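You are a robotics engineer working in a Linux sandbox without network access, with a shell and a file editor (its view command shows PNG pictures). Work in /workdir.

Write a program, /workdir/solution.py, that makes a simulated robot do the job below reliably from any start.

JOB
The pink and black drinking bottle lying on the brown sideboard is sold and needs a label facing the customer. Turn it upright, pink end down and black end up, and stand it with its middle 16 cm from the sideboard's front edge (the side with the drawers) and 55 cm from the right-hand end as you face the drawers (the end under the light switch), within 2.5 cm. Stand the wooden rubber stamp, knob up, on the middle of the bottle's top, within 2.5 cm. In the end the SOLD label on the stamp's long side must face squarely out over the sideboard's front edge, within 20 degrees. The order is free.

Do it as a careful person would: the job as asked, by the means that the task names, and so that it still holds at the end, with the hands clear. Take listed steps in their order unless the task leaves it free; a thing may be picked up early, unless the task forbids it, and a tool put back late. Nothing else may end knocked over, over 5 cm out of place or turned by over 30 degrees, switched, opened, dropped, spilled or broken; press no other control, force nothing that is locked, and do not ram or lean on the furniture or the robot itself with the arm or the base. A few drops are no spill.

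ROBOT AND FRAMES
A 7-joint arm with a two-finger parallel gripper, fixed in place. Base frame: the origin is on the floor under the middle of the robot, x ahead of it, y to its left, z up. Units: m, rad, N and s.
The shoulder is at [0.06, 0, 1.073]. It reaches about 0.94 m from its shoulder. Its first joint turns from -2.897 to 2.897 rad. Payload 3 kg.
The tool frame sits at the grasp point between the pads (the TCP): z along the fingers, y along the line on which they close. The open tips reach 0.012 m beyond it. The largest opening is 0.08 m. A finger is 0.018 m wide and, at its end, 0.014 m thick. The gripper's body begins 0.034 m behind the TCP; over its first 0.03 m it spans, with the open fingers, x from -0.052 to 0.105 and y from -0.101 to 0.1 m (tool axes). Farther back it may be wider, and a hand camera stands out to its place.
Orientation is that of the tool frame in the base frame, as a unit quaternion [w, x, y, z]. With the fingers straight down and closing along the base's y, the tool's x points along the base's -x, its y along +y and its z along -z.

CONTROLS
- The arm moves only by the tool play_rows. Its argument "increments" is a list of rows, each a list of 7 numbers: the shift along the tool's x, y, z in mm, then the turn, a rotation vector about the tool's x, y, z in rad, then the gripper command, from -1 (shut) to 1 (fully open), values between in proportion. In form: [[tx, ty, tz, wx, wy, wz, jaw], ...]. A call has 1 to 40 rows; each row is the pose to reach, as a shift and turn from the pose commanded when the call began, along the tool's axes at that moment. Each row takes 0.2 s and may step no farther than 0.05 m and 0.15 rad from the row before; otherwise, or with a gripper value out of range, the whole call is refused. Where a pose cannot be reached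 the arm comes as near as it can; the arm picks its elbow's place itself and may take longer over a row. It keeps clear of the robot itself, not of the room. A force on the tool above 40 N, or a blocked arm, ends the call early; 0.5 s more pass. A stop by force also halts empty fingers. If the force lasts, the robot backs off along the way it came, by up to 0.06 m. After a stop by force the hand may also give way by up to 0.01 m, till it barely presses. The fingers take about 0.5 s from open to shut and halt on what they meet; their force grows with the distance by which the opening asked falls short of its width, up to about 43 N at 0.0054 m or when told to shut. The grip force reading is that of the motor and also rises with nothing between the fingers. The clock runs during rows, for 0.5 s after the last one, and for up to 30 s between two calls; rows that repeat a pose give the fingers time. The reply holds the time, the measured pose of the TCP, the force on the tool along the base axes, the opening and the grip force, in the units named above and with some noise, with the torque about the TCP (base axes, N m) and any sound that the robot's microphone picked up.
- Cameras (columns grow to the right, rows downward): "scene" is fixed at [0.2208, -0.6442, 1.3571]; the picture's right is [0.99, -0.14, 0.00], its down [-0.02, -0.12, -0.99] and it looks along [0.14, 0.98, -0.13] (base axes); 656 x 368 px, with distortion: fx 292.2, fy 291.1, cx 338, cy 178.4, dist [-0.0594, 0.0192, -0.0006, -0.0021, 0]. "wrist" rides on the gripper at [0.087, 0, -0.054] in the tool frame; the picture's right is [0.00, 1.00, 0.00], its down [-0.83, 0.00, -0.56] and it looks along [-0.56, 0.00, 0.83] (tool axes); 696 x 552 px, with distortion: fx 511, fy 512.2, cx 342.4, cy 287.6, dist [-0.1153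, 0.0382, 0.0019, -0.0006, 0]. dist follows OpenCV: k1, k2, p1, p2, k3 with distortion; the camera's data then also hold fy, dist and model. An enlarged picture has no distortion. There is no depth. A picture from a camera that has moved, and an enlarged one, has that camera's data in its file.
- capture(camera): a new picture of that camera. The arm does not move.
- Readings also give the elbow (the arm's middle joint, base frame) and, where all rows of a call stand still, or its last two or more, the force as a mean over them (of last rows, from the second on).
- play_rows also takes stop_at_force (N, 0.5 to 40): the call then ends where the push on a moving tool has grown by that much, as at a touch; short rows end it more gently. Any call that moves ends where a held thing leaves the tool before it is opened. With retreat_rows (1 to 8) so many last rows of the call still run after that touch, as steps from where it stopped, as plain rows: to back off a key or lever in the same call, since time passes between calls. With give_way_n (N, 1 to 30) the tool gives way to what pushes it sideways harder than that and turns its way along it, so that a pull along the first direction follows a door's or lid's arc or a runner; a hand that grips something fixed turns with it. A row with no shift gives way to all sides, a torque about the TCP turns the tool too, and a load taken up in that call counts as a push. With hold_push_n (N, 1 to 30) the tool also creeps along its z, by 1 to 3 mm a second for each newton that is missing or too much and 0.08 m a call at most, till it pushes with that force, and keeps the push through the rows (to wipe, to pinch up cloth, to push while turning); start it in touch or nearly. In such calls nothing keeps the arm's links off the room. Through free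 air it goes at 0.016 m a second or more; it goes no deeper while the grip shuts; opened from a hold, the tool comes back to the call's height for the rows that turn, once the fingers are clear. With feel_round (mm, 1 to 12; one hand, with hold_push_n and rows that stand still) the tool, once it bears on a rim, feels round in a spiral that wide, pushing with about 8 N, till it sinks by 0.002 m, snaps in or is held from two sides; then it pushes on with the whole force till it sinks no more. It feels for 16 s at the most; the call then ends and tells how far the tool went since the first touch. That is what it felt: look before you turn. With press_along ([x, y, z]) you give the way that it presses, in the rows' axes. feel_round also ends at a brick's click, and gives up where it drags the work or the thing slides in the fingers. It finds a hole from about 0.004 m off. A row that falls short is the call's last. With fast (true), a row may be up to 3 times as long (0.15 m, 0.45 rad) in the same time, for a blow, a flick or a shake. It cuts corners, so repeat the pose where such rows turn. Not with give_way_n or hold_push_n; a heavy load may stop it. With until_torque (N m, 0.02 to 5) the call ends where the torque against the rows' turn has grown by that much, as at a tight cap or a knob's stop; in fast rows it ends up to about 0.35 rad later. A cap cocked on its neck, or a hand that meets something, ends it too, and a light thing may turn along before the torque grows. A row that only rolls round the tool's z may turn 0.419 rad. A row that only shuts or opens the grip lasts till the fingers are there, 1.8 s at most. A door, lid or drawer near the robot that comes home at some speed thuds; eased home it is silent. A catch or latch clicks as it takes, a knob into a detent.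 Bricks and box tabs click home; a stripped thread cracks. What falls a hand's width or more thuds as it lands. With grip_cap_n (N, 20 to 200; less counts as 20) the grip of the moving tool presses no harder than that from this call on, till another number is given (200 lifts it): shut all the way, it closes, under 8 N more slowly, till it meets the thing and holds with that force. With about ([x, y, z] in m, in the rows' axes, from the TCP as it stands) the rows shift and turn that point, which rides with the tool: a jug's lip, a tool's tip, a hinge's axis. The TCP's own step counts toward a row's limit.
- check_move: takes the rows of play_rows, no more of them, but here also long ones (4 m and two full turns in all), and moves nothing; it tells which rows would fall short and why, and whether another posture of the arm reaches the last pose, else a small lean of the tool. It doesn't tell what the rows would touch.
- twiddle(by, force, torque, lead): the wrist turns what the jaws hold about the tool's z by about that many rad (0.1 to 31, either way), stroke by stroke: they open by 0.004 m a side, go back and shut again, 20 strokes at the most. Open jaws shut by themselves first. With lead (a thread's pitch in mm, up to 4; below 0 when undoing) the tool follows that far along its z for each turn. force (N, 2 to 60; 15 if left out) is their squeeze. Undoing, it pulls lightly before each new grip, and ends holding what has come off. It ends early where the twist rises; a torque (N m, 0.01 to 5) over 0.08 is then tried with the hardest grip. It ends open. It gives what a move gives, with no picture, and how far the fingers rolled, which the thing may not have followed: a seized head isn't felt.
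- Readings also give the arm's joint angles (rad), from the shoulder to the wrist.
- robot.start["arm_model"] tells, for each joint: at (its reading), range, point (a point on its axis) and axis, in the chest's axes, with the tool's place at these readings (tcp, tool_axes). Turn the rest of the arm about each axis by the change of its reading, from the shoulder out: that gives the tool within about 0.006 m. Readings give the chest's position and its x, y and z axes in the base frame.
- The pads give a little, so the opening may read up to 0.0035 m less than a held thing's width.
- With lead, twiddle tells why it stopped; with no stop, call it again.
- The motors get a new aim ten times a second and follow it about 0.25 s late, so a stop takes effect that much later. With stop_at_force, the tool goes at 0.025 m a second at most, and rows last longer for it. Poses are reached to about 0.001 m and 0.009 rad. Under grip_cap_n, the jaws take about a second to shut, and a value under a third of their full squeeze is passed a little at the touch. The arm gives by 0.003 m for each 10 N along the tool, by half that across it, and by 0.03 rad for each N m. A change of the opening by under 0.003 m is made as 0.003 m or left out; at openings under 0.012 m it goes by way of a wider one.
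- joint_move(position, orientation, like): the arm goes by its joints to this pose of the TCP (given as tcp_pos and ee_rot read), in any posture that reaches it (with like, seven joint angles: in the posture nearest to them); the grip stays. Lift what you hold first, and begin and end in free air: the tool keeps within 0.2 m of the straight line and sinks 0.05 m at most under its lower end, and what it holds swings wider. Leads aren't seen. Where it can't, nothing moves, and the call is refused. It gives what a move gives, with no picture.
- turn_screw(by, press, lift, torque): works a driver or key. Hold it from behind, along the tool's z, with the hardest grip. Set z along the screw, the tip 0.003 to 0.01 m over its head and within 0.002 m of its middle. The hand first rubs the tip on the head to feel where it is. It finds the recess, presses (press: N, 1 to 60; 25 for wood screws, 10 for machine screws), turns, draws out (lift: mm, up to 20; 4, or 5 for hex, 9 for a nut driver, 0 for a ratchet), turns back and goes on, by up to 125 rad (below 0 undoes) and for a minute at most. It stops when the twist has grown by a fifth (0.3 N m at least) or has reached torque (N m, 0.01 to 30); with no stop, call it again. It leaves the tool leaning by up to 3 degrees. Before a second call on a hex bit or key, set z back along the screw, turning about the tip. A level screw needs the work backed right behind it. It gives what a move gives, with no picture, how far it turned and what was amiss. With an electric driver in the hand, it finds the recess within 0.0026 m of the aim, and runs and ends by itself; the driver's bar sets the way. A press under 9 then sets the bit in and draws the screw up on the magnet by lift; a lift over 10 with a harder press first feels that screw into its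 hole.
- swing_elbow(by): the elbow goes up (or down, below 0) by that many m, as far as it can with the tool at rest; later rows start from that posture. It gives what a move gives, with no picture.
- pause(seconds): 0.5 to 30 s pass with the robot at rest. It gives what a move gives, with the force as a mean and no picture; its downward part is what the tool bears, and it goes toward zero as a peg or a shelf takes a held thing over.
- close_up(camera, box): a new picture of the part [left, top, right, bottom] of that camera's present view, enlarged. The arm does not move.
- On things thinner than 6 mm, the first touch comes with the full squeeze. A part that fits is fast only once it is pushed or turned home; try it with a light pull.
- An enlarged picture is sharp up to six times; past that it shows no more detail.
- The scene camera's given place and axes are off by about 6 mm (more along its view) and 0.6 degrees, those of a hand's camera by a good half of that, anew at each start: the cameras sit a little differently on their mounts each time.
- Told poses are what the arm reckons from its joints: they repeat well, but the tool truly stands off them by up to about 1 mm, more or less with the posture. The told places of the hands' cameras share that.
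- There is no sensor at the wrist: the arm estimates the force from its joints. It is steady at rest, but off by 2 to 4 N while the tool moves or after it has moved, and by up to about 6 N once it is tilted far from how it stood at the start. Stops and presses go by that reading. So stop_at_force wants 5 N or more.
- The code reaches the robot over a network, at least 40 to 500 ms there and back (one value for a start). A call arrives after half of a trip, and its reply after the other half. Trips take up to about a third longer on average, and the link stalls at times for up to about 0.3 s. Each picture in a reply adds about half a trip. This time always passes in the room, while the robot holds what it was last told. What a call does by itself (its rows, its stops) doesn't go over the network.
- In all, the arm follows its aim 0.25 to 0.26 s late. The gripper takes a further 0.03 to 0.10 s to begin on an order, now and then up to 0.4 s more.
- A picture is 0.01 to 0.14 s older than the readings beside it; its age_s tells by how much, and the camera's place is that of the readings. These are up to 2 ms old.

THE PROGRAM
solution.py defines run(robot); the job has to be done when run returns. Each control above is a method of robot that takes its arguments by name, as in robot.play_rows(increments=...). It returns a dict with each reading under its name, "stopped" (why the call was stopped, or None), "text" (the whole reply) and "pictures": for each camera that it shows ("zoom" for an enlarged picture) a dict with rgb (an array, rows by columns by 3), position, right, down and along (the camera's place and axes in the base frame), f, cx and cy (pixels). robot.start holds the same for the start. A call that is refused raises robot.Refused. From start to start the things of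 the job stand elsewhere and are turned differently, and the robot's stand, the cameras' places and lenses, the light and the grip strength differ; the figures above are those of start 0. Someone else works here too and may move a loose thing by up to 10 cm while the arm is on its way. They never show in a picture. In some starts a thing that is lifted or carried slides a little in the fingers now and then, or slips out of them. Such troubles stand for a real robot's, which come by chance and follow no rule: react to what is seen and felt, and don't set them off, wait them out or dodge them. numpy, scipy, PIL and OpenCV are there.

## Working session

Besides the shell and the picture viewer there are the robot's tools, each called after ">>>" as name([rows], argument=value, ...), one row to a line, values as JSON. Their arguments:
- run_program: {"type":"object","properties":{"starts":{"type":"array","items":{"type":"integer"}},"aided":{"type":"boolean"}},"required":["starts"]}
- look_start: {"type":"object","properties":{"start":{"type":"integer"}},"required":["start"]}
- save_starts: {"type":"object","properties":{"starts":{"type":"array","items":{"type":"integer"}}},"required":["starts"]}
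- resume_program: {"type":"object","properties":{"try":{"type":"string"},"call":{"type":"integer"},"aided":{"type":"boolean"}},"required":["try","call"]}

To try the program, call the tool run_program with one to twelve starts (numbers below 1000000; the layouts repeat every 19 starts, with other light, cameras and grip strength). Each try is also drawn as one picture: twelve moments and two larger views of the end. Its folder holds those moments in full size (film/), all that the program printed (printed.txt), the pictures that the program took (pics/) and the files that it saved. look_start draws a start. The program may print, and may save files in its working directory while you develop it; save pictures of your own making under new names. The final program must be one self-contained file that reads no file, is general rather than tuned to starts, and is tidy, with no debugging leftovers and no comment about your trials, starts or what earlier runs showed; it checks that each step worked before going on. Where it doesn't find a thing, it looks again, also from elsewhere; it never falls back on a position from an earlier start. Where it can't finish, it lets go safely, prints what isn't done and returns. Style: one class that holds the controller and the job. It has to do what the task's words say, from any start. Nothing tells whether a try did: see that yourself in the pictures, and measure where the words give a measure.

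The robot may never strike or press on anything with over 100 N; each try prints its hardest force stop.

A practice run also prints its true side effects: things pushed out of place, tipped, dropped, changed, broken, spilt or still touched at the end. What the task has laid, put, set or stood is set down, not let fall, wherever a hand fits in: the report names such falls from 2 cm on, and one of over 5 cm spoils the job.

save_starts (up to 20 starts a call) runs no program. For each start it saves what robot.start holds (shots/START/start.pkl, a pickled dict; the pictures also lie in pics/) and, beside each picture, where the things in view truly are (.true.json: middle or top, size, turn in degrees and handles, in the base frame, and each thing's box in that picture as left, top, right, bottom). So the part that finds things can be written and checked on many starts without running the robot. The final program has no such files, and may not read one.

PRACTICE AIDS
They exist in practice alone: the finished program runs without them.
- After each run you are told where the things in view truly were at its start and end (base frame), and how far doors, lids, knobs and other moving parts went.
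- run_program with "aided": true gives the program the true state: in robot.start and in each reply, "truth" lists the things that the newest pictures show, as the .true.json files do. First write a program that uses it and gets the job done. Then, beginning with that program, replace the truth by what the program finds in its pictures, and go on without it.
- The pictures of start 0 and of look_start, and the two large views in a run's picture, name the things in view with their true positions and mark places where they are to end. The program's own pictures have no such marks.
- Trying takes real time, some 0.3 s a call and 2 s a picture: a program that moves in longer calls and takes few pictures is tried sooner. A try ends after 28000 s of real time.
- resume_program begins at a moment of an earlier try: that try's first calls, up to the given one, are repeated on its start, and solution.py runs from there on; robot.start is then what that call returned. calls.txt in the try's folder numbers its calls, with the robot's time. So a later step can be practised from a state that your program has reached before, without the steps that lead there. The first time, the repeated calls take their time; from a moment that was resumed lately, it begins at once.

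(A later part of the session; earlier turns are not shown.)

```bash
cd /workdir && sed -n 1,520p dev.py
```

```text
"""Stand the pink and black bottle on the sideboard and set the SOLD stamp on top of it.

The hand camera measures the sideboard, maps what stands on it and fits shape models to the
bottle and the stamp. One pick-and-place routine moves either of them, and both are looked at
again after every move. Poses are 4 x 4 matrices in the base frame; units are m, rad and N.
"""
from itertools import combinations, product
from types import SimpleNamespace

import cv2
import numpy as np
from numpy.linalg import inv, norm
from scipy import ndimage
from scipy.optimize import least_squares, minimize
from scipy.spatial import cKDTree
from scipy.spatial.transform import Rotation

X, Y, Z = np.eye(3)
DEG = np.pi / 180


def frame(position=(0, 0, 0), turn=(0, 0, 0)):
    """The pose with this position and rotation vector."""
    pose = np.eye(4)
    pose[:3, :3] = cv2.Rodrigues(np.array(turn, float))[0]
    pose[:3, 3] = position
    return pose


def apply(pose, points):
    return np.asarray(points) @ pose[:3, :3].T + pose[:3, 3]


def turn_of(pose):
    return Rotation.from_matrix(pose[:3, :3]).as_rotvec()


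def angle(a, b):
    return np.arctan2(norm(np.cross(a, b)), np.dot(a, b))


def bearing(vector):
    return np.arctan2(vector[1], vector[0])


def heading(azimuth):
    return np.array([np.cos(azimuth), np.sin(azimuth), 0.0])


def raised(pose, height):
    return frame(height * Z) @ pose


def backed(tool, distance):
    return tool @ frame(-distance * Z)


def lathe(*profile):
    """Rings of points round the z axis, from (height, radius) pairs."""
    return np.array([height * Z + radius * heading(azimuth)
                     for height, radius in profile for azimuth in np.arange(0, 360, 15) * DEG])


def corners(low, high):
    return np.array(list(product(*zip(low, high))), float)


def holds(point, costs, roll=0):
    """Ways to grip a point, from {degrees between the fingers and the thing's axis: cost}.

    Unrolled, the fingers close across that axis; the hand may be either way round.
    """
    return [(np.array(point), slant * DEG, (roll + turn) * DEG, cost)
            for slant, cost in costs.items() for turn in ((0, 180) if slant else (0,))]


def cheapest(options, count):
    """The first few of the (cost, ...) options by cost, without the impossible ones."""
    return sorted((o for o in options if o[0] < np.inf), key=lambda o: o[0])[:count]


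# The job.
FROM_FRONT, FROM_RIGHT = 0.16, 0.55
PLACE_TOLERANCE, FACING_TOLERANCE, TILT_TOLERANCE = 0.016, 12 * DEG, 12 * DEG
MOST_MOVES, MOST_LOOKS, MOST_REMAPS = 24, 10, 2

# The robot. A box is (low corner, high corner, radius by which it is rounded outward).
SHOULDER = np.array([0.06, 0.0, 1.073])
ARM_RADIUS, LEAST_ELBOW_BEND, JOINT_MARGIN = 0.075, 0.45, 0.12
JOINT_STIFFNESS = np.array([0, 0, 0.25, 0, 0.05, 0, 0.02])
JOINT_LEVER = np.array([0.7, 0.7, 0.5, 0.55, 0.25, 0.25, 0.13])
FINGERS_DOWN = np.diag([-1.0, 1.0, -1.0, 1.0])
LENS, LENS_PITCH = np.array([0.087, 0.0, -0.054]), 34 * DEG
FULL_OPENING, PALM = 0.08, 0.034
HAND_BOXES = [
    ((-0.014, -0.094, -0.102), (0.014, 0.094, -0.044), 0.010),    # body
    ((-0.047, -0.020, -0.078), (-0.020, 0.020, -0.044), 0.005),   # block on the body's back
    ((0.030, -0.008, -0.088), (0.106, 0.008, -0.052), 0.007),     # camera and its stalk
    ((-0.020, -0.070, -0.150), (0.020, 0.020, -0.120), 0.025),    # last link
    ((0.0, 0.0, -0.250), (0.0, 0.0, -0.190), 0.055),              # last joint
]
APPROACH, HOVER = 0.07, 0.03
TOUCH_FORCE = 7.0

# The sideboard's top: its redness, yellowness and lightness, as logarithms.
BROWN = (0.27, -0.02, 4.1)

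# The things. z runs from the end that goes down; the label, on the first part, faces +y.
# parts: convex pieces with their colour, stacked along z.
# rests: turns from upright to each way of lying.
PINK, BLACK, WOOD, PAPER = 1, 2, 3, 4
BOTTLE = SimpleNamespace(
    name="bottle", colour=PINK, height=0.15, colour_height=0.04, label=None,
    parts=[(PINK, lathe((0.0, 0.028), (0.0055, 0.0325), (0.017, 0.0358), (0.078, 0.0358))),
           (BLACK, lathe((0.078, 0.034), (0.14, 0.0352), (0.15, 0.029)))],
    boxes=[((-0.016, -0.016, 0.020), (0.016, 0.016, 0.130), 0.020)],
    rests=[0 * X, 90 * DEG * X, 180 * DEG * X],
    holds=(holds(0.124 * Z, {0: 0.0, 35: 0.3, 45: 0.0, 55: 0.3})
           + holds(0.075 * Z, {90: 0.5}) + holds(0.026 * Z, {125: 1.0, 135: 1.0, 180: 1.0})),
    opening=0.08, held_width=(0.060, 0.076))
STAMP = SimpleNamespace(
    name="stamp", colour=WOOD, height=0.078, colour_height=0.035,
    label=corners((-0.025, 0.015, 0.003), (0.025, 0.015, 0.013)),
    parts=[(WOOD, corners((-0.0305, -0.015, 0.003), (0.0305, 0.015, 0.0157))),
           (WOOD, lathe((0.0157, 0.0085), (0.036, 0.007))),
           (WOOD, lathe((0.036, 0.007), (0.057, 0.0155), (0.068, 0.0152), (0.078, 0.006))),
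           (PINK, corners((-0.028, -0.013, 0.0), (0.028, 0.013, 0.003)))],
    boxes=[((-0.031, -0.016, 0.0), (0.031, 0.016, 0.017), 0.0),
           ((0.0, 0.0, 0.020), (0.0, 0.0, 0.063), 0.0155)],
    rests=[0 * X, 90 * DEG * X, -90 * DEG * X, 106 * DEG * Y, -106 * DEG * Y],
    holds=(holds(0.052 * Z, {0: 0.0, 10: 0.15, 20: 0.4, 30: 0.8})
           + holds(0.057 * Z, {45: 1.2, 58: 1.2, 70: 1.2, 80: 1.4})
           + holds(0.054 * Z, {90: 1.6, 105: 1.8, 120: 1.8, 130: 2.0}) + holds(0.034 * Z, {90: 2.0})
           + holds((0.024, 0, 0.008), {90: 2.5}, 90) + holds((-0.024, 0, 0.008), {90: 2.5}, 90)),
    opening=0.05, held_width=(0.010, 0.036))


class BottleJob:
    """Drives the arm, finds the things and does the job."""

    def __init__(self, robot):
        self.robot = robot
        self.reading = robot.start
        self.arm = {key: np.array(value) for key, value in robot.start["arm_model"].items()}
        self.arm["range"][3, 0] = LEAST_ELBOW_BEND
        self.opening = FULL_OPENING
        self.mount = np.eye(4)            # the hand camera's true pose in its told one
        self.browns = [BROWN]             # the top's colour, as each picture has shown it
        self.board = None                 # front right corner of the top; x right, y to the back
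        self.depth = None                 # of the top, from its front edge to the wall
        self.clutter = np.zeros((0, 3))   # points on whatever else stands on the top
        self.where = {}                   # each thing's pose, by name
        self.held = None                  # (thing, the tool's pose in its frame)
        self.trail = []                   # the postures passed since it was lifted
        self.failed_picks = []            # tool poses from which a move has gone wrong
        self.blocked_picks = []           # tool poses on the way to which the hand met something
        self.alarms = []                  # places from which a thing seemed to be gone
        self.stamp_hemmed_in = False      # the stamp is to be moved before the bottle comes back

    # ------------------------------------------------------------------ the job

    def run(self):
        try:
            self.survey()
            self.work()
        except Exception as trouble:
            self.let_go()
            print(f"Not done: {'; '.join(self.faults()) or 'the last check'} ({trouble}).")
        self.withdraw()

    def work(self):
        """Make one move at a time and look at both things after it, till nothing is amiss."""
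        remaps = 0
        for _ in range(MOST_MOVES):
            if not self.faults():
                return
            if not (self.set_stamp() if self.bottle_stands() else self.stand_bottle()):
                if remaps == MOST_REMAPS:
                    raise RuntimeError("there is no safe way to take hold of them")
                remaps += 1
                self.remap()
            self.inspect(BOTTLE)
            self.inspect(STAMP)
        if self.faults():
            raise RuntimeError("too many attempts")

    def goal(self):
        return self.board @ frame((-FROM_RIGHT, FROM_FRONT, 0))

    def facing_front(self, position):
        """The upright stamp's pose at this position, with its label to the front edge."""
        return frame(position, (bearing(self.board[:3, 0]) + np.pi) * Z)

    def upright(self, thing):
        return angle(self.where[thing.name][:3, 2], Z) < TILT_TOLERANCE

    def bottle_top(self):
        return self.middle(BOTTLE) + BOTTLE.height / 2 * Z

    def stamp_on_bottle(self):
        return self.middle(STAMP)[2] > self.board[2, 3] + BOTTLE.height

    def crowded(self):
        """Whether the two things are too close together for the hand to pass between them."""
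        return norm((self.middle(STAMP) - self.middle(BOTTLE))[:2]) < 0.17

    def bottle_stands(self):
        return (self.upright(BOTTLE)
                and norm((self.middle(BOTTLE) - self.goal()[:3, 3])[:2]) < PLACE_TOLERANCE)

    def stamp_stands(self):
        pose = self.where[STAMP.name]
        return (self.upright(BOTTLE) and self.upright(STAMP)
                and norm(pose[:3, 3] - self.bottle_top()) < PLACE_TOLERANCE
                and angle(pose[:3, 1], -self.board[:3, 1]) < FACING_TOLERANCE)

    def faults(self):
        faults = []
        if BOTTLE.name not in self.where or not self.bottle_stands():
            faults.append("the bottle does not stand at its place")
        if len(self.where) < 2 or not self.stamp_stands():
            faults.append("the stamp does not stand on the bottle with its label to the front")
        return faults

    def stand_bottle(self):
        """One move toward having the bottle upright at its place. False if there is none."""
        in_the_way = norm((self.outline(STAMP) - self.goal()[:3, 3])[:, :2], axis=1).min() < 0.05
        if in_the_way or self.stamp_hemmed_in or self.stamp_on_bottle() or not self.upright(STAMP):
            return self.clear_stamp()
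        targets = [(self.goal() @ frame(turn=yaw * DEG * Z), 0.0) for yaw in range(0, 360, 15)]
        return (self.transfer(BOTTLE, targets) or self.rearrange(BOTTLE)
                or (self.crowded() and self.rearrange(STAMP)))

    def set_stamp(self):
        """One move toward having the stamp on the bottle. False if there is none."""
        targets = [(self.facing_front(self.bottle_top()), 0.0)]
        return self.transfer(STAMP, targets) or self.clear_stamp()

    def clear_stamp(self):
        """Move the stamp to a free spot, or else the bottle if that keeps the hand from it."""
        self.stamp_hemmed_in = not self.rearrange(STAMP)
        if not self.stamp_hemmed_in:
            return True
        return ((self.crowded() or self.bottle_stands()) and not self.stamp_on_bottle()
                and self.rearrange(BOTTLE))

    def rearrange(self, thing):
        """Put a thing on a free spot, turned so that it is easier to take. False if it can't be."""
        spots, yaws = self.free_spots(thing), np.arange(-180, 180, 20) * DEG
        choices = [[(self.facing_front(spot) @ frame(turn=yaw * Z), 0.3 * abs(yaw)) for yaw in yaws]
                   for spot in spots]
        if not self.upright(thing):
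            choices += [[(self.laid_down(thing, spot, yaw), 1.5 * abs(yaw)) for yaw in yaws]
                        for spot in spots]
        return any(self.transfer(thing, targets) for targets in choices)

    def laid_down(self, thing, spot, yaw):
        """The thing lying on a spot, on the same side as now; at no yaw, top end to the robot."""
        pose = self.where[thing.name].copy()
        if abs(pose[2, 2]) > 0.7:
            pose = frame(turn=thing.rests[1])
        pose = frame(turn=(bearing(SHOULDER - spot) + yaw - bearing(pose[:3, 2])) * Z) @ pose
        pose[:3, 3] = spot - thing.height / 2 * pose[:3, 2]
        return self.settled(thing, pose, spot[2])

    def free_spots(self, thing):
        """A place with room around it on either side of the bottle's place, the nearer first."""
        # The hand has work to do at these two points, so they count as tall obstacles.
        keep_free = [self.goal()[:3, 3], self.middle(STAMP if thing is BOTTLE else BOTTLE)]
        others = np.vstack([self.obstacles(thing), keep_free + Z])
        needed = thing.height / 2 + 0.03 + np.minimum(others[:, 2] - self.board[2, 3], 0.1)

        def cost(spot):
            lacking = np.max(needed - norm((others - spot)[:, :2], axis=1))
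            return norm(spot - self.middle(thing)) + 10 * max(0.0, lacking)

        grid = np.array(list(product(np.arange(0.12, 0.35, 0.02), (-0.05, -0.02, 0.01), [0])))
        sides = [apply(self.goal(), grid * (side, 1, 1)) for side in (-1, 1)]
        return sorted((min(spots, key=cost) for spots in sides), key=cost)

    # ------------------------------------------------------------------ picking and placing

    def transfer(self, thing, targets):
        """Try to move a thing to one of the (pose, cost) targets; False if no plan exists."""
        plan = self.plan(thing, targets)
        if plan is None:
            return False
        pick = self.where[thing.name] @ plan.grasp
        if not (self.pick(thing, plan) and self.carry(thing, plan)):
            self.failed_picks.append(pick)
            self.let_go()
        return True

    def pick(self, thing, plan):
        """Close in on a thing, if it is still there, and grip it. True if it is held."""
        self.set_opening(thing.opening)
        if not (self.follow(plan.approach) and self.still_there(thing)):
            return False
        tool = self.where[thing.name] @ plan.grasp
        self.move(backed(tool, APPROACH))
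        self.move(tool, touch=TOUCH_FORCE + 1)
        if norm(self.tool()[:3, 3] - tool[:3, 3]) > 0.005:
            self.blocked_picks.append(tool)
        elif self.still_there(thing):
            self.set_opening(0.0)
            self.held, self.trail = (thing, plan.grasp), []
            if thing.held_width[0] < self.reading["grip_width"] < thing.held_width[1]:
                return True
        self.release(thing)
        return False

    def carry(self, thing, plan):
        """Lift the held thing and bring it to its target. True if it was set down there."""
        self.move(raised(self.tool(), HOVER), step=0.01)
        self.trail.append(self.joints())
        path = self.route(self.joints(), plan.carry[-1], self.obstacles(thing), self.held)
        return self.follow(path or plan.carry) and self.set_down(plan.target)

    def set_down(self, target):
        """Square the held thing up over its target, lower it till it touches and release it."""
        thing = self.held[0]
        picture = self.capture()
        self.measure_hold(picture)
        if target[2, 3] > self.board[2, 3] + BOTTLE.height / 2:
            if not self.still_there(BOTTLE, picture):
                return False
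        tool = target @ self.held[1]
        if self.crowding(tool, thing) == np.inf or not self.move(raised(tool, HOVER), step=0.008):
            return False
        for force in (TOUCH_FORCE, TOUCH_FORCE + 3):
            free = self.move(raised(tool, -0.03), touch=force, step=0.003)
            too_high = self.tool()[2, 3] - tool[2, 3]
            if free or not self.holding() or too_high < 0.008:
                break
        if free or not self.holding() or too_high > 0.022:
            return False
        self.where[thing.name] = target
        self.release(thing)
        return True

    def holding(self):
        return self.held is not None and self.reading["grip_width"] > 0.006

    def release(self, thing):
        """Open the fingers and draw them back along their length."""
        self.held = None
        self.set_opening(thing.opening)
        self.move(backed(self.tool(), 0.04), touch=TOUCH_FORCE + 3)
        self.move(backed(self.tool(), APPROACH - 0.04))

    def let_go(self):
        """Set whatever is still held down where it was taken from, and open the hand."""
        if self.held is None:
            return
        thing, grasp = self.held
        if self.holding() and self.trail:
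            self.move(self.skeleton(self.trail)[0][-1], step=0.008)
            self.follow(self.trail[::-1])
        if self.holding():
            self.move(raised(self.tool(), self.board[2, 3] - self.tool()[2, 3]), touch=TOUCH_FORCE)
        self.where[thing.name] = self.settled(thing, self.tool() @ inv(grasp), self.board[2, 3])
        self.release(thing)

    def withdraw(self):
        """Take the hand away from the things, toward the robot."""
        if self.depth is not None:
            self.travel(self.lookout(bearing(self.goal()[:3, 3] - SHOULDER), 0.2))

    # ------------------------------------------------------------------ planning

    def plan(self, thing, targets):
        """The cheapest grasp and target that are clear of everything and within reach."""
        pose, others = self.where[thing.name], self.obstacles(thing)
        grasps = cheapest(((cost + self.crowding(pose @ grasp, thing), grasp)
                           for grasp, cost in self.grasps(thing)), 250)
        picks, strains = self.postures([pose @ grasp for _, grasp in grasps], self.joints())
        options = cheapest(((cost + strain + extra, grasp, target, pick)
                            for (cost, grasp), pick, strain in zip(grasps, picks, strains)
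                            for target, extra in targets if (target @ grasp)[2, 2] < -0.1), 900)
        places, strains = self.postures([target @ grasp for _, grasp, target, _ in options],
                                        [pick for *_, pick in options])
        options = cheapest(((cost + strain + self.crowding(target @ grasp, thing),
                             grasp, target, pick, place)
                            for (cost, grasp, target, pick), place, strain
                            in zip(options, places, strains) if strain < np.inf), 30)
        for _, grasp, target, pick, place in options:
            (ready, lifted, over, _), strains = self.solve(
                [backed(pose @ grasp, APPROACH), raised(pose @ grasp, HOVER),
                 raised(target @ grasp, HOVER), backed(target @ grasp, APPROACH)],
                [pick, pick, place, place])
            if strains.max() == np.inf or self.arm_room([pick, place], others).min() < 0.01:
                continue
            approach = self.route(self.joints(), ready, self.obstacles())
            carry = approach and self.route(lifted, over, others, (thing, grasp))
            if carry:
                return SimpleNamespace(grasp=grasp, target=target, approach=approach, carry=carry)
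        return None

    def grasps(self, thing):
        """(The tool's pose in the thing's frame, cost), as deep as the palm and the top allow."""
        pose, surface = self.where[thing.name], self.outline(thing)
        hand = HAND_BOXES[1:] + self.finger_boxes(thing.opening)
        for (point, slant, roll, cost), spin in product(thing.holds, np.arange(0, 360, 15) * DEG):
            tool = pose @ self.hand_pose(point, bearing(-pose[2, :3]) + spin, slant, roll)
            if tool[2, 2] > -0.5 or abs(tool[2, 1]) > 0.55:
                continue
            points = apply(inv(tool), surface)
            palm_room = PALM + points[np.abs(points[:, 0]) < 0.024, 2].min(initial=0.0)
            tips = apply(tool, self.finger_corners(thing.opening))
            # Flat faces are pinched high up, or a low rim beside them would be caught as well.
            floor = self.board[2, 3] + 0.003 + 0.007 * abs(np.sin(roll))
            top_room = (tips[:, 2].min() - max(floor, surface[:, 2].min())) / -tool[2, 2]
            depth = min(0.005, palm_room, top_room)
            tool = backed(tool, -depth)
            if depth > -0.008 and self.gaps(tool, hand, surface, top=False).min() > 0.002:
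                yield inv(pose) @ tool, cost + 4 * abs(tool[2, 1]) + self.misgiving(tool)

    def misgiving(self, tool):
        """A cost for gripping in a way that has gone wrong; infinite where the hand was blocked."""
        def alike(pick):
            return norm(turn_of(inv(pick) @ tool)) < 0.4

        if any(alike(pick) and norm((pick - tool)[:3, 3]) < 0.015 for pick in self.blocked_picks):
            return np.inf
        return 0.7 * sum(map(alike, self.failed_picks))

    def crowding(self, tool, thing):
        """A cost for the hand's nearness to its surroundings when it has this thing."""
        points = self.obstacles(thing)
        hand = np.minimum(self.gaps(tool, HAND_BOXES, points),
                          self.gaps(backed(tool, APPROACH / 2), HAND_BOXES, points))
        fingers = self.gaps(tool, self.finger_boxes(thing.opening), points, top=False)
        gaps = np.r_[hand, fingers]
        return np.inf if gaps.min() < 0.002 else 3 * np.sum(np.clip(1 - gaps / 0.035, 0, 1) ** 2)

    def gaps(self, pose, boxes, points, top=True):
        """Each box's distance from the nearest of the points, the wall and the sideboard's top."""
        local = apply(inv(pose), points[norm(points - pose[:3, 3], axis=1) < 0.33])
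        on_board = inv(self.board) @ pose
        gaps = []
        for low, high, radius in boxes:
            outside = local - np.clip(local, low, high)
            box = apply(on_board, corners(low, high))
            gaps.append(min(np.sqrt(np.einsum("ij,ij->i", outside, outside).min(initial=1.0)),
                            self.depth - box[:, 1].max(),
                            box[:, 2].min() if top else 1.0) - radius)
        return np.array(gaps)

    def arm_room(self, postures, points):
        """For each posture, the distance of the wrist and forearm from the points and the top."""
        joints = self.skeleton(postures)[1]
        elbows, wrists = joints[:, 3], joints[:, 5]
        balls = np.array([wrists + share * (elbows - wrists) for share in (0, 0.25, 0.5, 1)])
        gaps = np.minimum(cKDTree(points).query(balls)[0], balls[..., 2] - self.board[2, 3])
        return gaps.min(axis=0) - ARM_RADIUS

    def route(self, start, end, points, load=None):
        """A clear way between two postures, as a list of postures; None if there is none."""
        thing, grasp = load or (None, None)

        def room(tool):
            gap = self.gaps(tool, HAND_BOXES + self.finger_boxes(FULL_OPENING), points).min()
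            if load:
                from_edge = apply(inv(self.board), tool[:3, 3])[1] - 0.03
                gap = min(gap, from_edge, self.gaps(tool @ inv(grasp), thing.boxes, points).min())
            return gap

        def allowed(tool):
            near_ends = [gap - 0.003 + 0.1 * norm(tool[:3, 3] - pose[:3, 3]) for pose, gap in ends]
            return room(tool) >= min(0.025, *near_ends)

        def fall_risk(path):
            """Lowest for a way that keeps the load low and away from the front edge."""
            poses = inv(self.board) @ self.skeleton(self.between(start, path, step))[0] @ inv(grasp)
            _, inward, height = (poses[:, :3, 3] + thing.height / 2 * poses[:, :3, 2]).T
            return np.sum(height + 5 * np.exp(-(inward / (0.02 + 0.45 * height)) ** 2))

        step = 0.02 / JOINT_LEVER
        first, last = self.skeleton([start, end])[0]
        ends = [(first, room(first)), (last, room(last))]
        detours = self.detours(first, last, load)
        paths = [[end]] + [[*vias, end] for vias
                           in self.solve(detours, [start, end] * len(detours))[0].reshape(-1, 2, 7)]
        for path in sorted(paths, key=fall_risk) if load else paths:
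            postures = self.between(start, path, step)
            arm_room = self.arm_room(np.vstack([start, postures]), points)
            if (arm_room.min() >= min(0.025, arm_room[0] - 0.005, arm_room[-1] - 0.005)
                    and all(map(allowed, self.skeleton(postures)[0]))):
                return path
        return None

    def detours(self, first, last, load):
        """Pairs of poses by way of which the tool might get from one pose to another."""
        back = (first - last)[:3, 3] * (1, 1, 0)
        detours = [(first, frame(back * 0.11 / max(norm(back), 0.11)) @ last)]
        for lift in [0, 0.03, 0.06, 0.1] + ([] if load else [0.15, 0.2, 0.3]):
            height = max(first[2, 3], last[2, 3]) + lift
            detours.append([raised(tool, height - tool[2, 3]) for tool in (first, last)])
        if load and last[2, 3] > first[2, 3] + 0.1:
            for side, distance, turned in product((-1, 1), (0.11, 0.14, 0.17, 0.2), (first, last)):
                beside = frame(self.board[:3, :2] @ (side * distance, 0.02)) @ last
                below = turned.copy()
                below[:3, 3] = (*beside[:2, 3], first[2, 3] + 0.02)
                detours.append((below, beside))
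        return detours

    def obstacles(self, without=None):
        return np.vstack([self.clutter] + [self.outline(thing) for thing in (BOTTLE, STAMP)
                                           if thing is not without and thing.name in self.where])

    def outline(self, thing):
        """Points that cover a thing where it now is."""
        points = []
        for _, part in thing.parts:
            middle = part[:, 2].mean()
            points += [part] + [part * (1, 1, share) + (1 - share) * middle * Z
                                for share in (0.2, 0.6)]
        return apply(self.where[thing.name], np.vstack(points))

    def middle(self, thing):
```

```bash
cd /workdir && sed -n 520,900p dev.py
```

```text
    def middle(self, thing):
        return apply(self.where[thing.name], thing.height / 2 * Z)

    @staticmethod
    def settled(thing, pose, level):
        """The pose moved up or down till the thing rests on a level."""
        base = [0 * Z] + [points for _, points in thing.parts]
        return raised(pose, level - apply(pose, np.vstack(base))[:, 2].min())

    @staticmethod
    def finger_boxes(opening):
        boxes = []
        for side in (-1, 1):
            tip = sorted((side * opening / 2, side * (opening / 2 + 0.014)))
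            root = sorted((side * opening / 2, side * (opening / 2 + 0.028)))
            boxes += [((-0.009, tip[0], -0.008), (0.009, tip[1], 0.012), 0.0),
                      ((-0.011, root[0], -PALM), (0.011, root[1], -0.008), 0.0)]
        return boxes

    def finger_corners(self, opening):
        return np.vstack([corners(low, high) for low, high, _ in self.finger_boxes(opening)])

    # ------------------------------------------------------------------ the arm's postures

    def skeleton(self, postures):
        """For rows of joint angles: the tool's poses, a point of each joint and its axis."""
        link = np.tile(frame(self.robot.start["chest position"]), (len(postures), 1, 1))
        points, axes = [], []
        changes = np.subtract(postures, self.arm["at"]).T
        for turns, point, axis in zip(changes, self.arm["point"], self.arm["axis"]):
            points.append(link[:, :3, :3] @ point + link[:, :3, 3])
            axes.append(link[:, :3, :3] @ axis)
            rotations = Rotation.from_rotvec(np.outer(turns, axis)).as_matrix()
            link[:, :3, :3] = link[:, :3, :3] @ rotations
            link[:, :3, 3] = points[-1] - link[:, :3, :3] @ point
        tool = frame(self.arm["tcp"], Rotation.from_matrix(self.arm["tool_axes"].T).as_rotvec())
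        return link @ tool, np.stack(points, axis=1), np.stack(axes, axis=1)

    def solve(self, tools, postures, ease=0.0):
        """Starting from these postures, the ones that reach the tool poses, and their strain.

        Strain grows toward the joints' ends and is infinite where a pose is out of reach. With
        ease, the arm's spare freedom is used to lessen it.
        """
        tools, postures = np.reshape(tools, (-1, 4, 4)), np.reshape(postures, (-1, 7))
        low, high = self.arm["range"].T
        for pull in [ease * 0.85 ** turn for turn in range(22) if ease] + [0.0] * 8:
            reached, points, axes = self.skeleton(postures)
            turns = Rotation.from_matrix(tools[:, :3, :3] @ reached[:, :3, :3].transpose(0, 2, 1))
            miss = np.c_[(tools - reached)[:, :3, 3], 0.3 * turns.as_rotvec()]
            rates = np.dstack([np.cross(axes, reached[:, None, :3, 3] - points), 0.3 * axes])
            below, above = 2 * np.exp((low - postures) / 0.18), 2 * np.exp((postures - high) / 0.18)
            bend = postures - (low + high) / 2
            strain = np.sum(JOINT_STIFFNESS * bend ** 2 + below + above, axis=1)
            slope = 2 * JOINT_STIFFNESS * bend + (above - below) / 0.18
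            damping = pull * (2 * JOINT_STIFFNESS + (above + below) / 0.18 ** 2 + 0.2) + 2e-4
            step = np.linalg.solve(rates @ rates.transpose(0, 2, 1) + damping[:, None] * np.eye(7),
                                   rates @ miss[..., None] - pull * slope[..., None])[..., 0]
            step /= np.maximum(1, np.abs(step).max(axis=1, keepdims=True) / 0.5)
            postures = np.clip(postures + step, low + JOINT_MARGIN, high - JOINT_MARGIN)
        return postures, np.where(norm(miss, axis=1) < 0.002, strain, np.inf)

    def postures(self, tools, near):
        """For each tool pose the best posture and its cost: its strain and the way from near."""
        if len(tools) == 0:
            return [], []
        wrists = list(product((-1.5, 0.0, 1.5), [0.8], (-2.4, 0.8)))
        guesses = [(bearing(tool[:3, 3] - SHOULDER), 0.3, 0.0, 1.8, *wrist)
                   for wrist in wrists for tool in tools]
        found, strains = self.solve(list(tools) * len(wrists), guesses, ease=0.02)
        found = found.reshape(len(wrists), -1, 7)
        costs = strains.reshape(len(wrists), -1) + 0.12 * np.abs(found - near).sum(axis=2)
        return found[costs.argmin(axis=0), np.arange(len(tools))], costs.min(axis=0)

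    @staticmethod
    def between(start, path, step):
        """Postures along a path, no joint turning by more than step from one to the next."""
        legs = [np.linspace(a, b, 2 + int(np.max(np.abs(b - a) / step)))[1:]
                for a, b in zip([start] + path, path) if b is path[-1] or norm(b - a) > 0.02]
        return np.vstack(legs)

    # ------------------------------------------------------------------ moving

    def joints(self):
        return np.array(self.reading["joint angles"])

    def tool(self):
        w, x, y, z = self.reading["ee_rot"]
        return frame(self.reading["tcp_pos"], Rotation.from_quat([x, y, z, w]).as_rotvec())

    @staticmethod
    def hand_pose(position, azimuth, tilt, roll=0.0):
        """Fingers tilted from straight down toward an azimuth; unrolled, the camera is below."""
        return (frame(position, azimuth * Z) @ frame(turn=-tilt * Y) @ frame(turn=roll * Z)
                @ FINGERS_DOWN)

    def camera_pose(self, lens, azimuth, pitch, roll=0.0):
        """The tool's pose that has the camera at lens, pitched from straight down to azimuth."""
        tilt = pitch + (LENS_PITCH if roll else -LENS_PITCH)
        return self.hand_pose(lens, azimuth, tilt, roll) @ frame(-LENS)

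    def lookout(self, azimuth, height):
        """A pose close to the robot and above its shoulder, looking outward and down."""
        return self.hand_pose(SHOULDER + 0.38 * heading(azimuth) + height * Z, azimuth, 10 * DEG)

    def move(self, tool, touch=None, step=0.02):
        """Go straight to a nearby pose, or up to a touch of a given force. True if it got there."""
        change = inv(self.tool()) @ tool
        whole = np.r_[1000 * change[:3, 3], turn_of(change)]
        if touch:
            step = min(step, 0.005)
        count = min(40, 1 + int(max(norm(change[:3, 3]), 0.2 * norm(whole[3:])) / step))
        rows = [[*(whole * row / count).tolist(), self.jaw()] for row in range(1, count + 1)]
        stop = {"stop_at_force": touch} if touch else {}
        self.reading = self.robot.play_rows(increments=rows, **stop)
        miss = inv(self.tool()) @ tool
        return (not self.reading["stopped"]
                and norm(miss[:3, 3]) < 0.007 and norm(turn_of(miss)) < 0.04)

    def follow(self, path):
        """Go through a list of postures. True if it got there and nothing was lost on the way."""
        postures = self.between(self.joints(), path, 0.6)
        for posture, tool in zip(postures, self.skeleton(postures)[0]):
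            if self.held and not self.holding():
                return False
            x, y, z, w = Rotation.from_matrix(tool[:3, :3]).as_quat().tolist()
            try:
                self.reading = self.robot.joint_move(
                    position=tool[:3, 3].tolist(), orientation=[w, x, y, z], like=posture.tolist())
            except self.robot.Refused:
                if not self.move(tool):
                    return False
            if self.reading["stopped"]:
                return False
            self.trail.append(posture)
        return not self.held or self.holding()

    def travel(self, tool):
        """Take the empty hand to a pose, past whatever is mapped. True if it got there."""
        (posture,), (cost,) = self.postures([tool], self.joints())
        if cost == np.inf:
            return False
        if self.depth is None:
            return self.follow([posture])
        path = self.route(self.joints(), posture, self.obstacles())
        return bool(path) and self.follow(path)

    def jaw(self):
        return 2 * self.opening / FULL_OPENING - 1

    def set_opening(self, opening):
        self.opening = opening
        self.reading = self.robot.play_rows(increments=[[0, 0, 0, 0, 0, 0, self.jaw()]])

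    # ------------------------------------------------------------------ pictures

    def capture(self):
        return self.develop(self.robot.capture(camera="wrist")["pictures"]["wrist"])

    def develop(self, shot):
        """Undistort a picture and rate each pixel from -1 to 1 for each of the things' colours."""
        matrix = np.array([[shot["f"], 0, shot["cx"]], [0, shot["fy"], shot["cy"]], [0, 0, 1.0]])
        rgb = cv2.undistort(np.asarray(shot["rgb"], np.float32), matrix, np.array(shot["dist"]))
        told = frame(shot["position"])
        told[:3, :3] = np.c_[shot["right"], shot["down"], shot["along"]]
        picture = SimpleNamespace(matrix=matrix, told=told, candidates={},
                                  grey=np.sqrt(rgb.mean(axis=2) / 255))

        picture.clear = np.ones(rgb.shape[:2], np.uint8)
        fingers = apply(self.tool(), self.finger_corners(self.reading["grip_width"]))
        for finger in np.split(self.project(picture, fingers), 2):
            cv2.fillConvexPoly(picture.clear, cv2.convexHull(np.int32(finger)), 0)
        picture.clear = cv2.erode(picture.clear, np.ones((41, 41), np.uint8))

        red, green, blue = cv2.split(np.log(cv2.GaussianBlur(rgb, (0, 0), 0.9) + 2))
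        redness, light = red - green, (red + green + blue) / 3
        yellowness = green - blue - 0.75 * redness
        top = np.median(self.browns, axis=0)
        brown = (np.abs(redness - top[0]) < 0.1) & (np.abs(yellowness - top[1]) < 0.07)
        if self.depth is None and brown.mean() > 0.05:
            top = [np.median(measure[brown]) for measure in (redness, yellowness, light)]
            self.browns.append(top)
        redness, yellowness, light = (measure - float(usual) for measure, usual
                                      in zip((redness, yellowness, light), top))
        wood = np.minimum((yellowness - 0.175 + 0.07 * light) / 0.04, (redness + 0.27) / 0.04)
        pink = np.minimum((-yellowness - 0.13) / 0.06, (redness + 0.25) / 0.06)
        black = np.minimum((-0.17 - redness - 0.2 * light) / 0.06, (redness + 0.55) / 0.06)
        not_wood = (wood < 0) * picture.clear
        picture.light, picture.yellowness = light, yellowness
        picture.votes = {PINK: np.clip(pink, -1, 1) * not_wood,
                         BLACK: 0.4 * np.clip(black, -1, 1) * not_wood,
                         WOOD: np.clip(wood, -1, 1) * picture.clear}
        if self.depth is not None:
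            self.blank_wall(picture)
        return picture

    def blank_wall(self, picture):
        """The wall has the colour of the stamp's wood: in front of it, that tells nothing."""
        eye = inv(self.board) @ self.camera(picture)
        a, b, c = np.cross(X, self.depth * Y - eye[:3, 3]) @ eye[:3, :3] @ inv(picture.matrix)
        rows, columns = np.indices(picture.clear.shape)
        picture.votes[WOOD][(a * columns + b * rows + c > -0.01) & (picture.votes[WOOD] > 0)] = 0

    def camera(self, picture):
        return picture.told @ self.mount

    def project(self, picture, points):
        image = apply(inv(self.camera(picture)), points) @ picture.matrix.T
        return image[:, :2] / np.maximum(image[:, 2:], 1e-3)

    def on_level(self, picture, pixels, level):
        """Where the pixels' lines of sight pass the given height."""
        camera = self.camera(picture)
        rays = np.c_[pixels, np.ones(len(pixels))] @ (camera[:3, :3] @ inv(picture.matrix)).T
        distances = (level - camera[2, 3]) / np.minimum(rays[:, 2], -1e-3)
        return camera[:3, 3] + rays * distances[:, None]

    def homography(self, picture, plane, cell):
        """From the cells of a grid on a pose's xy plane to a picture's pixels."""
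        return picture.matrix @ (inv(self.camera(picture)) @ plane)[:3, [0, 1, 3]] * (cell, cell, 1)

    def flatten(self, picture, image, plane, cell, size):
        """An image of a picture as seen square onto a plane, and where it shows anything."""
        homography = self.homography(picture, plane, cell)
        flags = cv2.INTER_LINEAR | cv2.WARP_INVERSE_MAP
        seen = cv2.warpPerspective(picture.clear * np.uint8(255), homography, size, flags=flags)
        return (cv2.warpPerspective(image, homography, size, flags=flags),
                cv2.erode(seen, np.ones((7, 7), np.uint8)) == 255)

    def blobs(self, picture, colour, least_area=200):
        """The middles of the largest patches of a colour."""
        mask = np.uint8(picture.votes[colour] > 0)
        mask = cv2.morphologyEx(mask, cv2.MORPH_OPEN, np.ones((3, 3)))
        _, _, stats, middles = cv2.connectedComponentsWithStats(mask)
        areas = stats[1:, cv2.CC_STAT_AREA]
        return [middles[1 + i] for i in np.argsort(-areas)[:5] if areas[i] > least_area]

    # ------------------------------------------------------------------ the sideboard

    def survey(self):
        """Measure the sideboard, map what stands on it and find both things."""
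        self.move(raised(self.tool(), max(0.0, SHOULDER[2] + 0.15 - self.tool()[2, 3])))
        pictures = []
        for leftmost in (15, 35, 25):
            azimuth = self.bottle_bearing() + leftmost * DEG
            for index in range(5):
                self.travel(self.lookout(azimuth - 20 * DEG * index, 0.28 + 0.1 * (index % 2)))
                pictures.append(self.capture())
            corner, overhead = self.follow_front_edge(self.under_bottle(pictures))
            pictures += overhead
            if corner is not None:
                break
        else:
            raise RuntimeError("the sideboard's front right corner is not to be seen")
        corner[2, 3] = self.calibrate(pictures)
        corner = self.front_edge(overhead, corner, 0.03, np.arange(-2, 2.1, 0.2))[0]
        self.board = self.right_end(overhead, corner, 0.03)[0]
        self.depth = self.wall_distance(pictures)
        self.clutter = self.map_clutter(pictures)
        for picture in overhead:
            self.blank_wall(picture)
        for thing in (BOTTLE, STAMP):
            if self.recognise(thing, overhead) < 0.3:
                self.search(thing)
            self.erase(thing)

    def remap(self):
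        """Map the whole top afresh: something may have been moved, or made out wrongly."""
        stations = self.stations(self.board[:3, 3])
        pictures = [self.capture() for tool in stations if self.travel(tool)]
        if len(pictures) >= 0.75 * len(stations):
            self.clutter = self.map_clutter(pictures)
            for thing in (BOTTLE, STAMP):
                self.recognise(thing, pictures)
                self.erase(thing)

    def stations(self, point):
        """Poses for looking over the top, from above and then from the front, nearest first."""
        edges = [self.board @ frame(-x * X) for x in (0.15, 0.3, 0.45, 0.6, 0.75, 0.9, 1.05)]
        edges.sort(key=lambda edge: norm(edge[:3, 3] - point))
        return ([self.overhead(edge, 0.06 + 0.07 * (i % 2)) for i, edge in enumerate(edges)]
                + [self.lookout(bearing(edge[:3, 3] - SHOULDER), 0.28 + 0.1 * (i % 2))
                   for i, edge in enumerate(edges)])

    def bottle_bearing(self):
        """Pan the camera till it shows the pink of the bottle."""
        first = np.clip(bearing(self.tool()[:3, 3] - SHOULDER), -60 * DEG, 60 * DEG)
        for offset in (0, 45, 90, -45, -90):
            self.travel(self.lookout(first + offset * DEG, 0.28))
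            picture = self.capture()
            for blob in self.blobs(picture, PINK, 1000):
                return bearing(self.on_level(picture, [blob], SHOULDER[2] - 0.25)[0] - SHOULDER)
        raise RuntimeError("the bottle is nowhere to be seen")

    def under_bottle(self, pictures):
        """Roughly the point of the top on which the bottle lies."""
        level = self.calibrate(pictures)
        seen = [self.on_level(picture, [blob], level + 0.036)[0]
                for picture in pictures for blob in self.blobs(picture, PINK, 1000)[:1]]
        if not seen:
            raise RuntimeError("the bottle went out of sight")
        return np.median(seen, axis=0) - 0.036 * Z

    def calibrate(self, pictures):
        """Fit the camera's seat on the hand to details seen twice; gives the height of the top."""
        sift = cv2.SIFT_create(1500, contrastThreshold=0.01)
        found = []
        for picture in pictures:
            keys, descriptors = sift.detectAndCompute(np.uint8(255 * picture.grey), picture.clear)
            rays = np.array([(*key.pt, 1.0) for key in keys]).reshape(-1, 3) @ inv(picture.matrix).T
            found.append((rays / norm(rays, axis=1, keepdims=True), descriptors))
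        pairs = []
        for i, j in combinations([k for k, (rays, _) in enumerate(found) if len(rays) > 1], 2):
            for best, second in cv2.BFMatcher().knnMatch(found[i][1], found[j][1], k=2):
                if best.distance < 0.75 * second.distance:
                    pairs.append((i, j, found[i][0][best.queryIdx], found[j][0][best.trainIdx]))
        if len(pairs) < 30:
            raise RuntimeError("the pictures show too little to measure by")
        first, second, first_rays, second_rays = map(np.array, zip(*pairs))
        told = np.array([picture.told for picture in pictures])

        def meet(seat):
            """By how many pixels each pair of rays misses, and at what height it meets."""
            cameras = told @ frame(seat[:3], seat[3:])
            a = np.einsum("nij,nj->ni", cameras[first, :3, :3], first_rays)
            b = np.einsum("nij,nj->ni", cameras[second, :3, :3], second_rays)
            base, normal = cameras[second, :3, 3] - cameras[first, :3, 3], np.cross(a, b)
            miss = np.sum(normal * base, 1) / np.hypot(norm(np.cross(a, base), axis=1),
                                                       norm(np.cross(b, base), axis=1))
            distance = np.sum(np.cross(base, b) * normal, 1) / np.sum(normal ** 2, 1)
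            return miss * pictures[0].matrix[0, 0], cameras[first, 2, 3] + distance * a[:, 2]

        seat, spread = np.zeros(6), np.repeat([0.003, 0.005], 3)
        likely = np.abs(meet(seat)[0]) < 12
        for scale in (3.0, 0.7):
            seat = least_squares(lambda s: np.r_[meet(s)[0][likely], s / spread], seat,
                                 loss="cauchy", f_scale=scale, x_scale=spread).x
        self.mount = frame(seat[:3], seat[3:])
        miss, heights = meet(seat)
        heights = heights[np.abs(miss) < 1]
        counts, edges = np.histogram(heights, np.arange(0.3, SHOULDER[2], 0.004))
        peak = edges[np.argmax(np.convolve(counts, (1, 2, 1), "same"))] + 0.002
        return np.median(heights[np.abs(heights - peak) < 0.008])

    def follow_front_edge(self, start):
        """Look down on a point of the top, then work along the front edge till its corner shows.

        Gives that corner, or None, and the pictures taken.
        """
        outward = bearing(start - SHOULDER)
        for short in (0.06, 0.18, -0.02):
            lens = start - short * heading(outward) + 0.62 * Z
            self.travel(self.camera_pose(lens, outward, 3 * DEG, np.pi))
            pictures = [self.capture()]
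            guess = frame(start - 0.2 * heading(outward), (outward - 90 * DEG) * Z)
            edge, length = self.front_edge(pictures, guess, 0.22, np.arange(-60, 61, 1.0))
            if length > 0.15:
                break
        else:
            return None, pictures
        edge = edge @ frame((apply(inv(edge), start)[0], 0, 0))
        for index in range(8):
            edge = edge @ frame((0.16, 0, 0))
            if not self.travel(self.overhead(edge, 0.06 + 0.07 * (index % 2))):
                break
            pictures.append(self.capture())
            edge = self.front_edge(pictures[1:], edge, 0.07, np.arange(-3, 3.1, 0.5))[0]
            corner, length = self.right_end(pictures[-2:], edge @ frame((0.08, 0, 0)), 0.14)
            if length > 0.12:
                return corner, pictures
        return None, pictures

    def overhead(self, edge, inward):
        """The tool's pose for looking down on the top from inward of a point on the front edge."""
        lens = apply(edge, (0, inward, 0.62))
        azimuth = min(bearing(edge[:3, 1]), bearing(lens - SHOULDER) + 10 * DEG)
        return self.camera_pose(lens, azimuth, 12 * DEG, np.pi)

    def step_profile(self, pictures, line, span, search):
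        """Near a pose's x axis, the line with the top on its +y side and light ground beyond.
```

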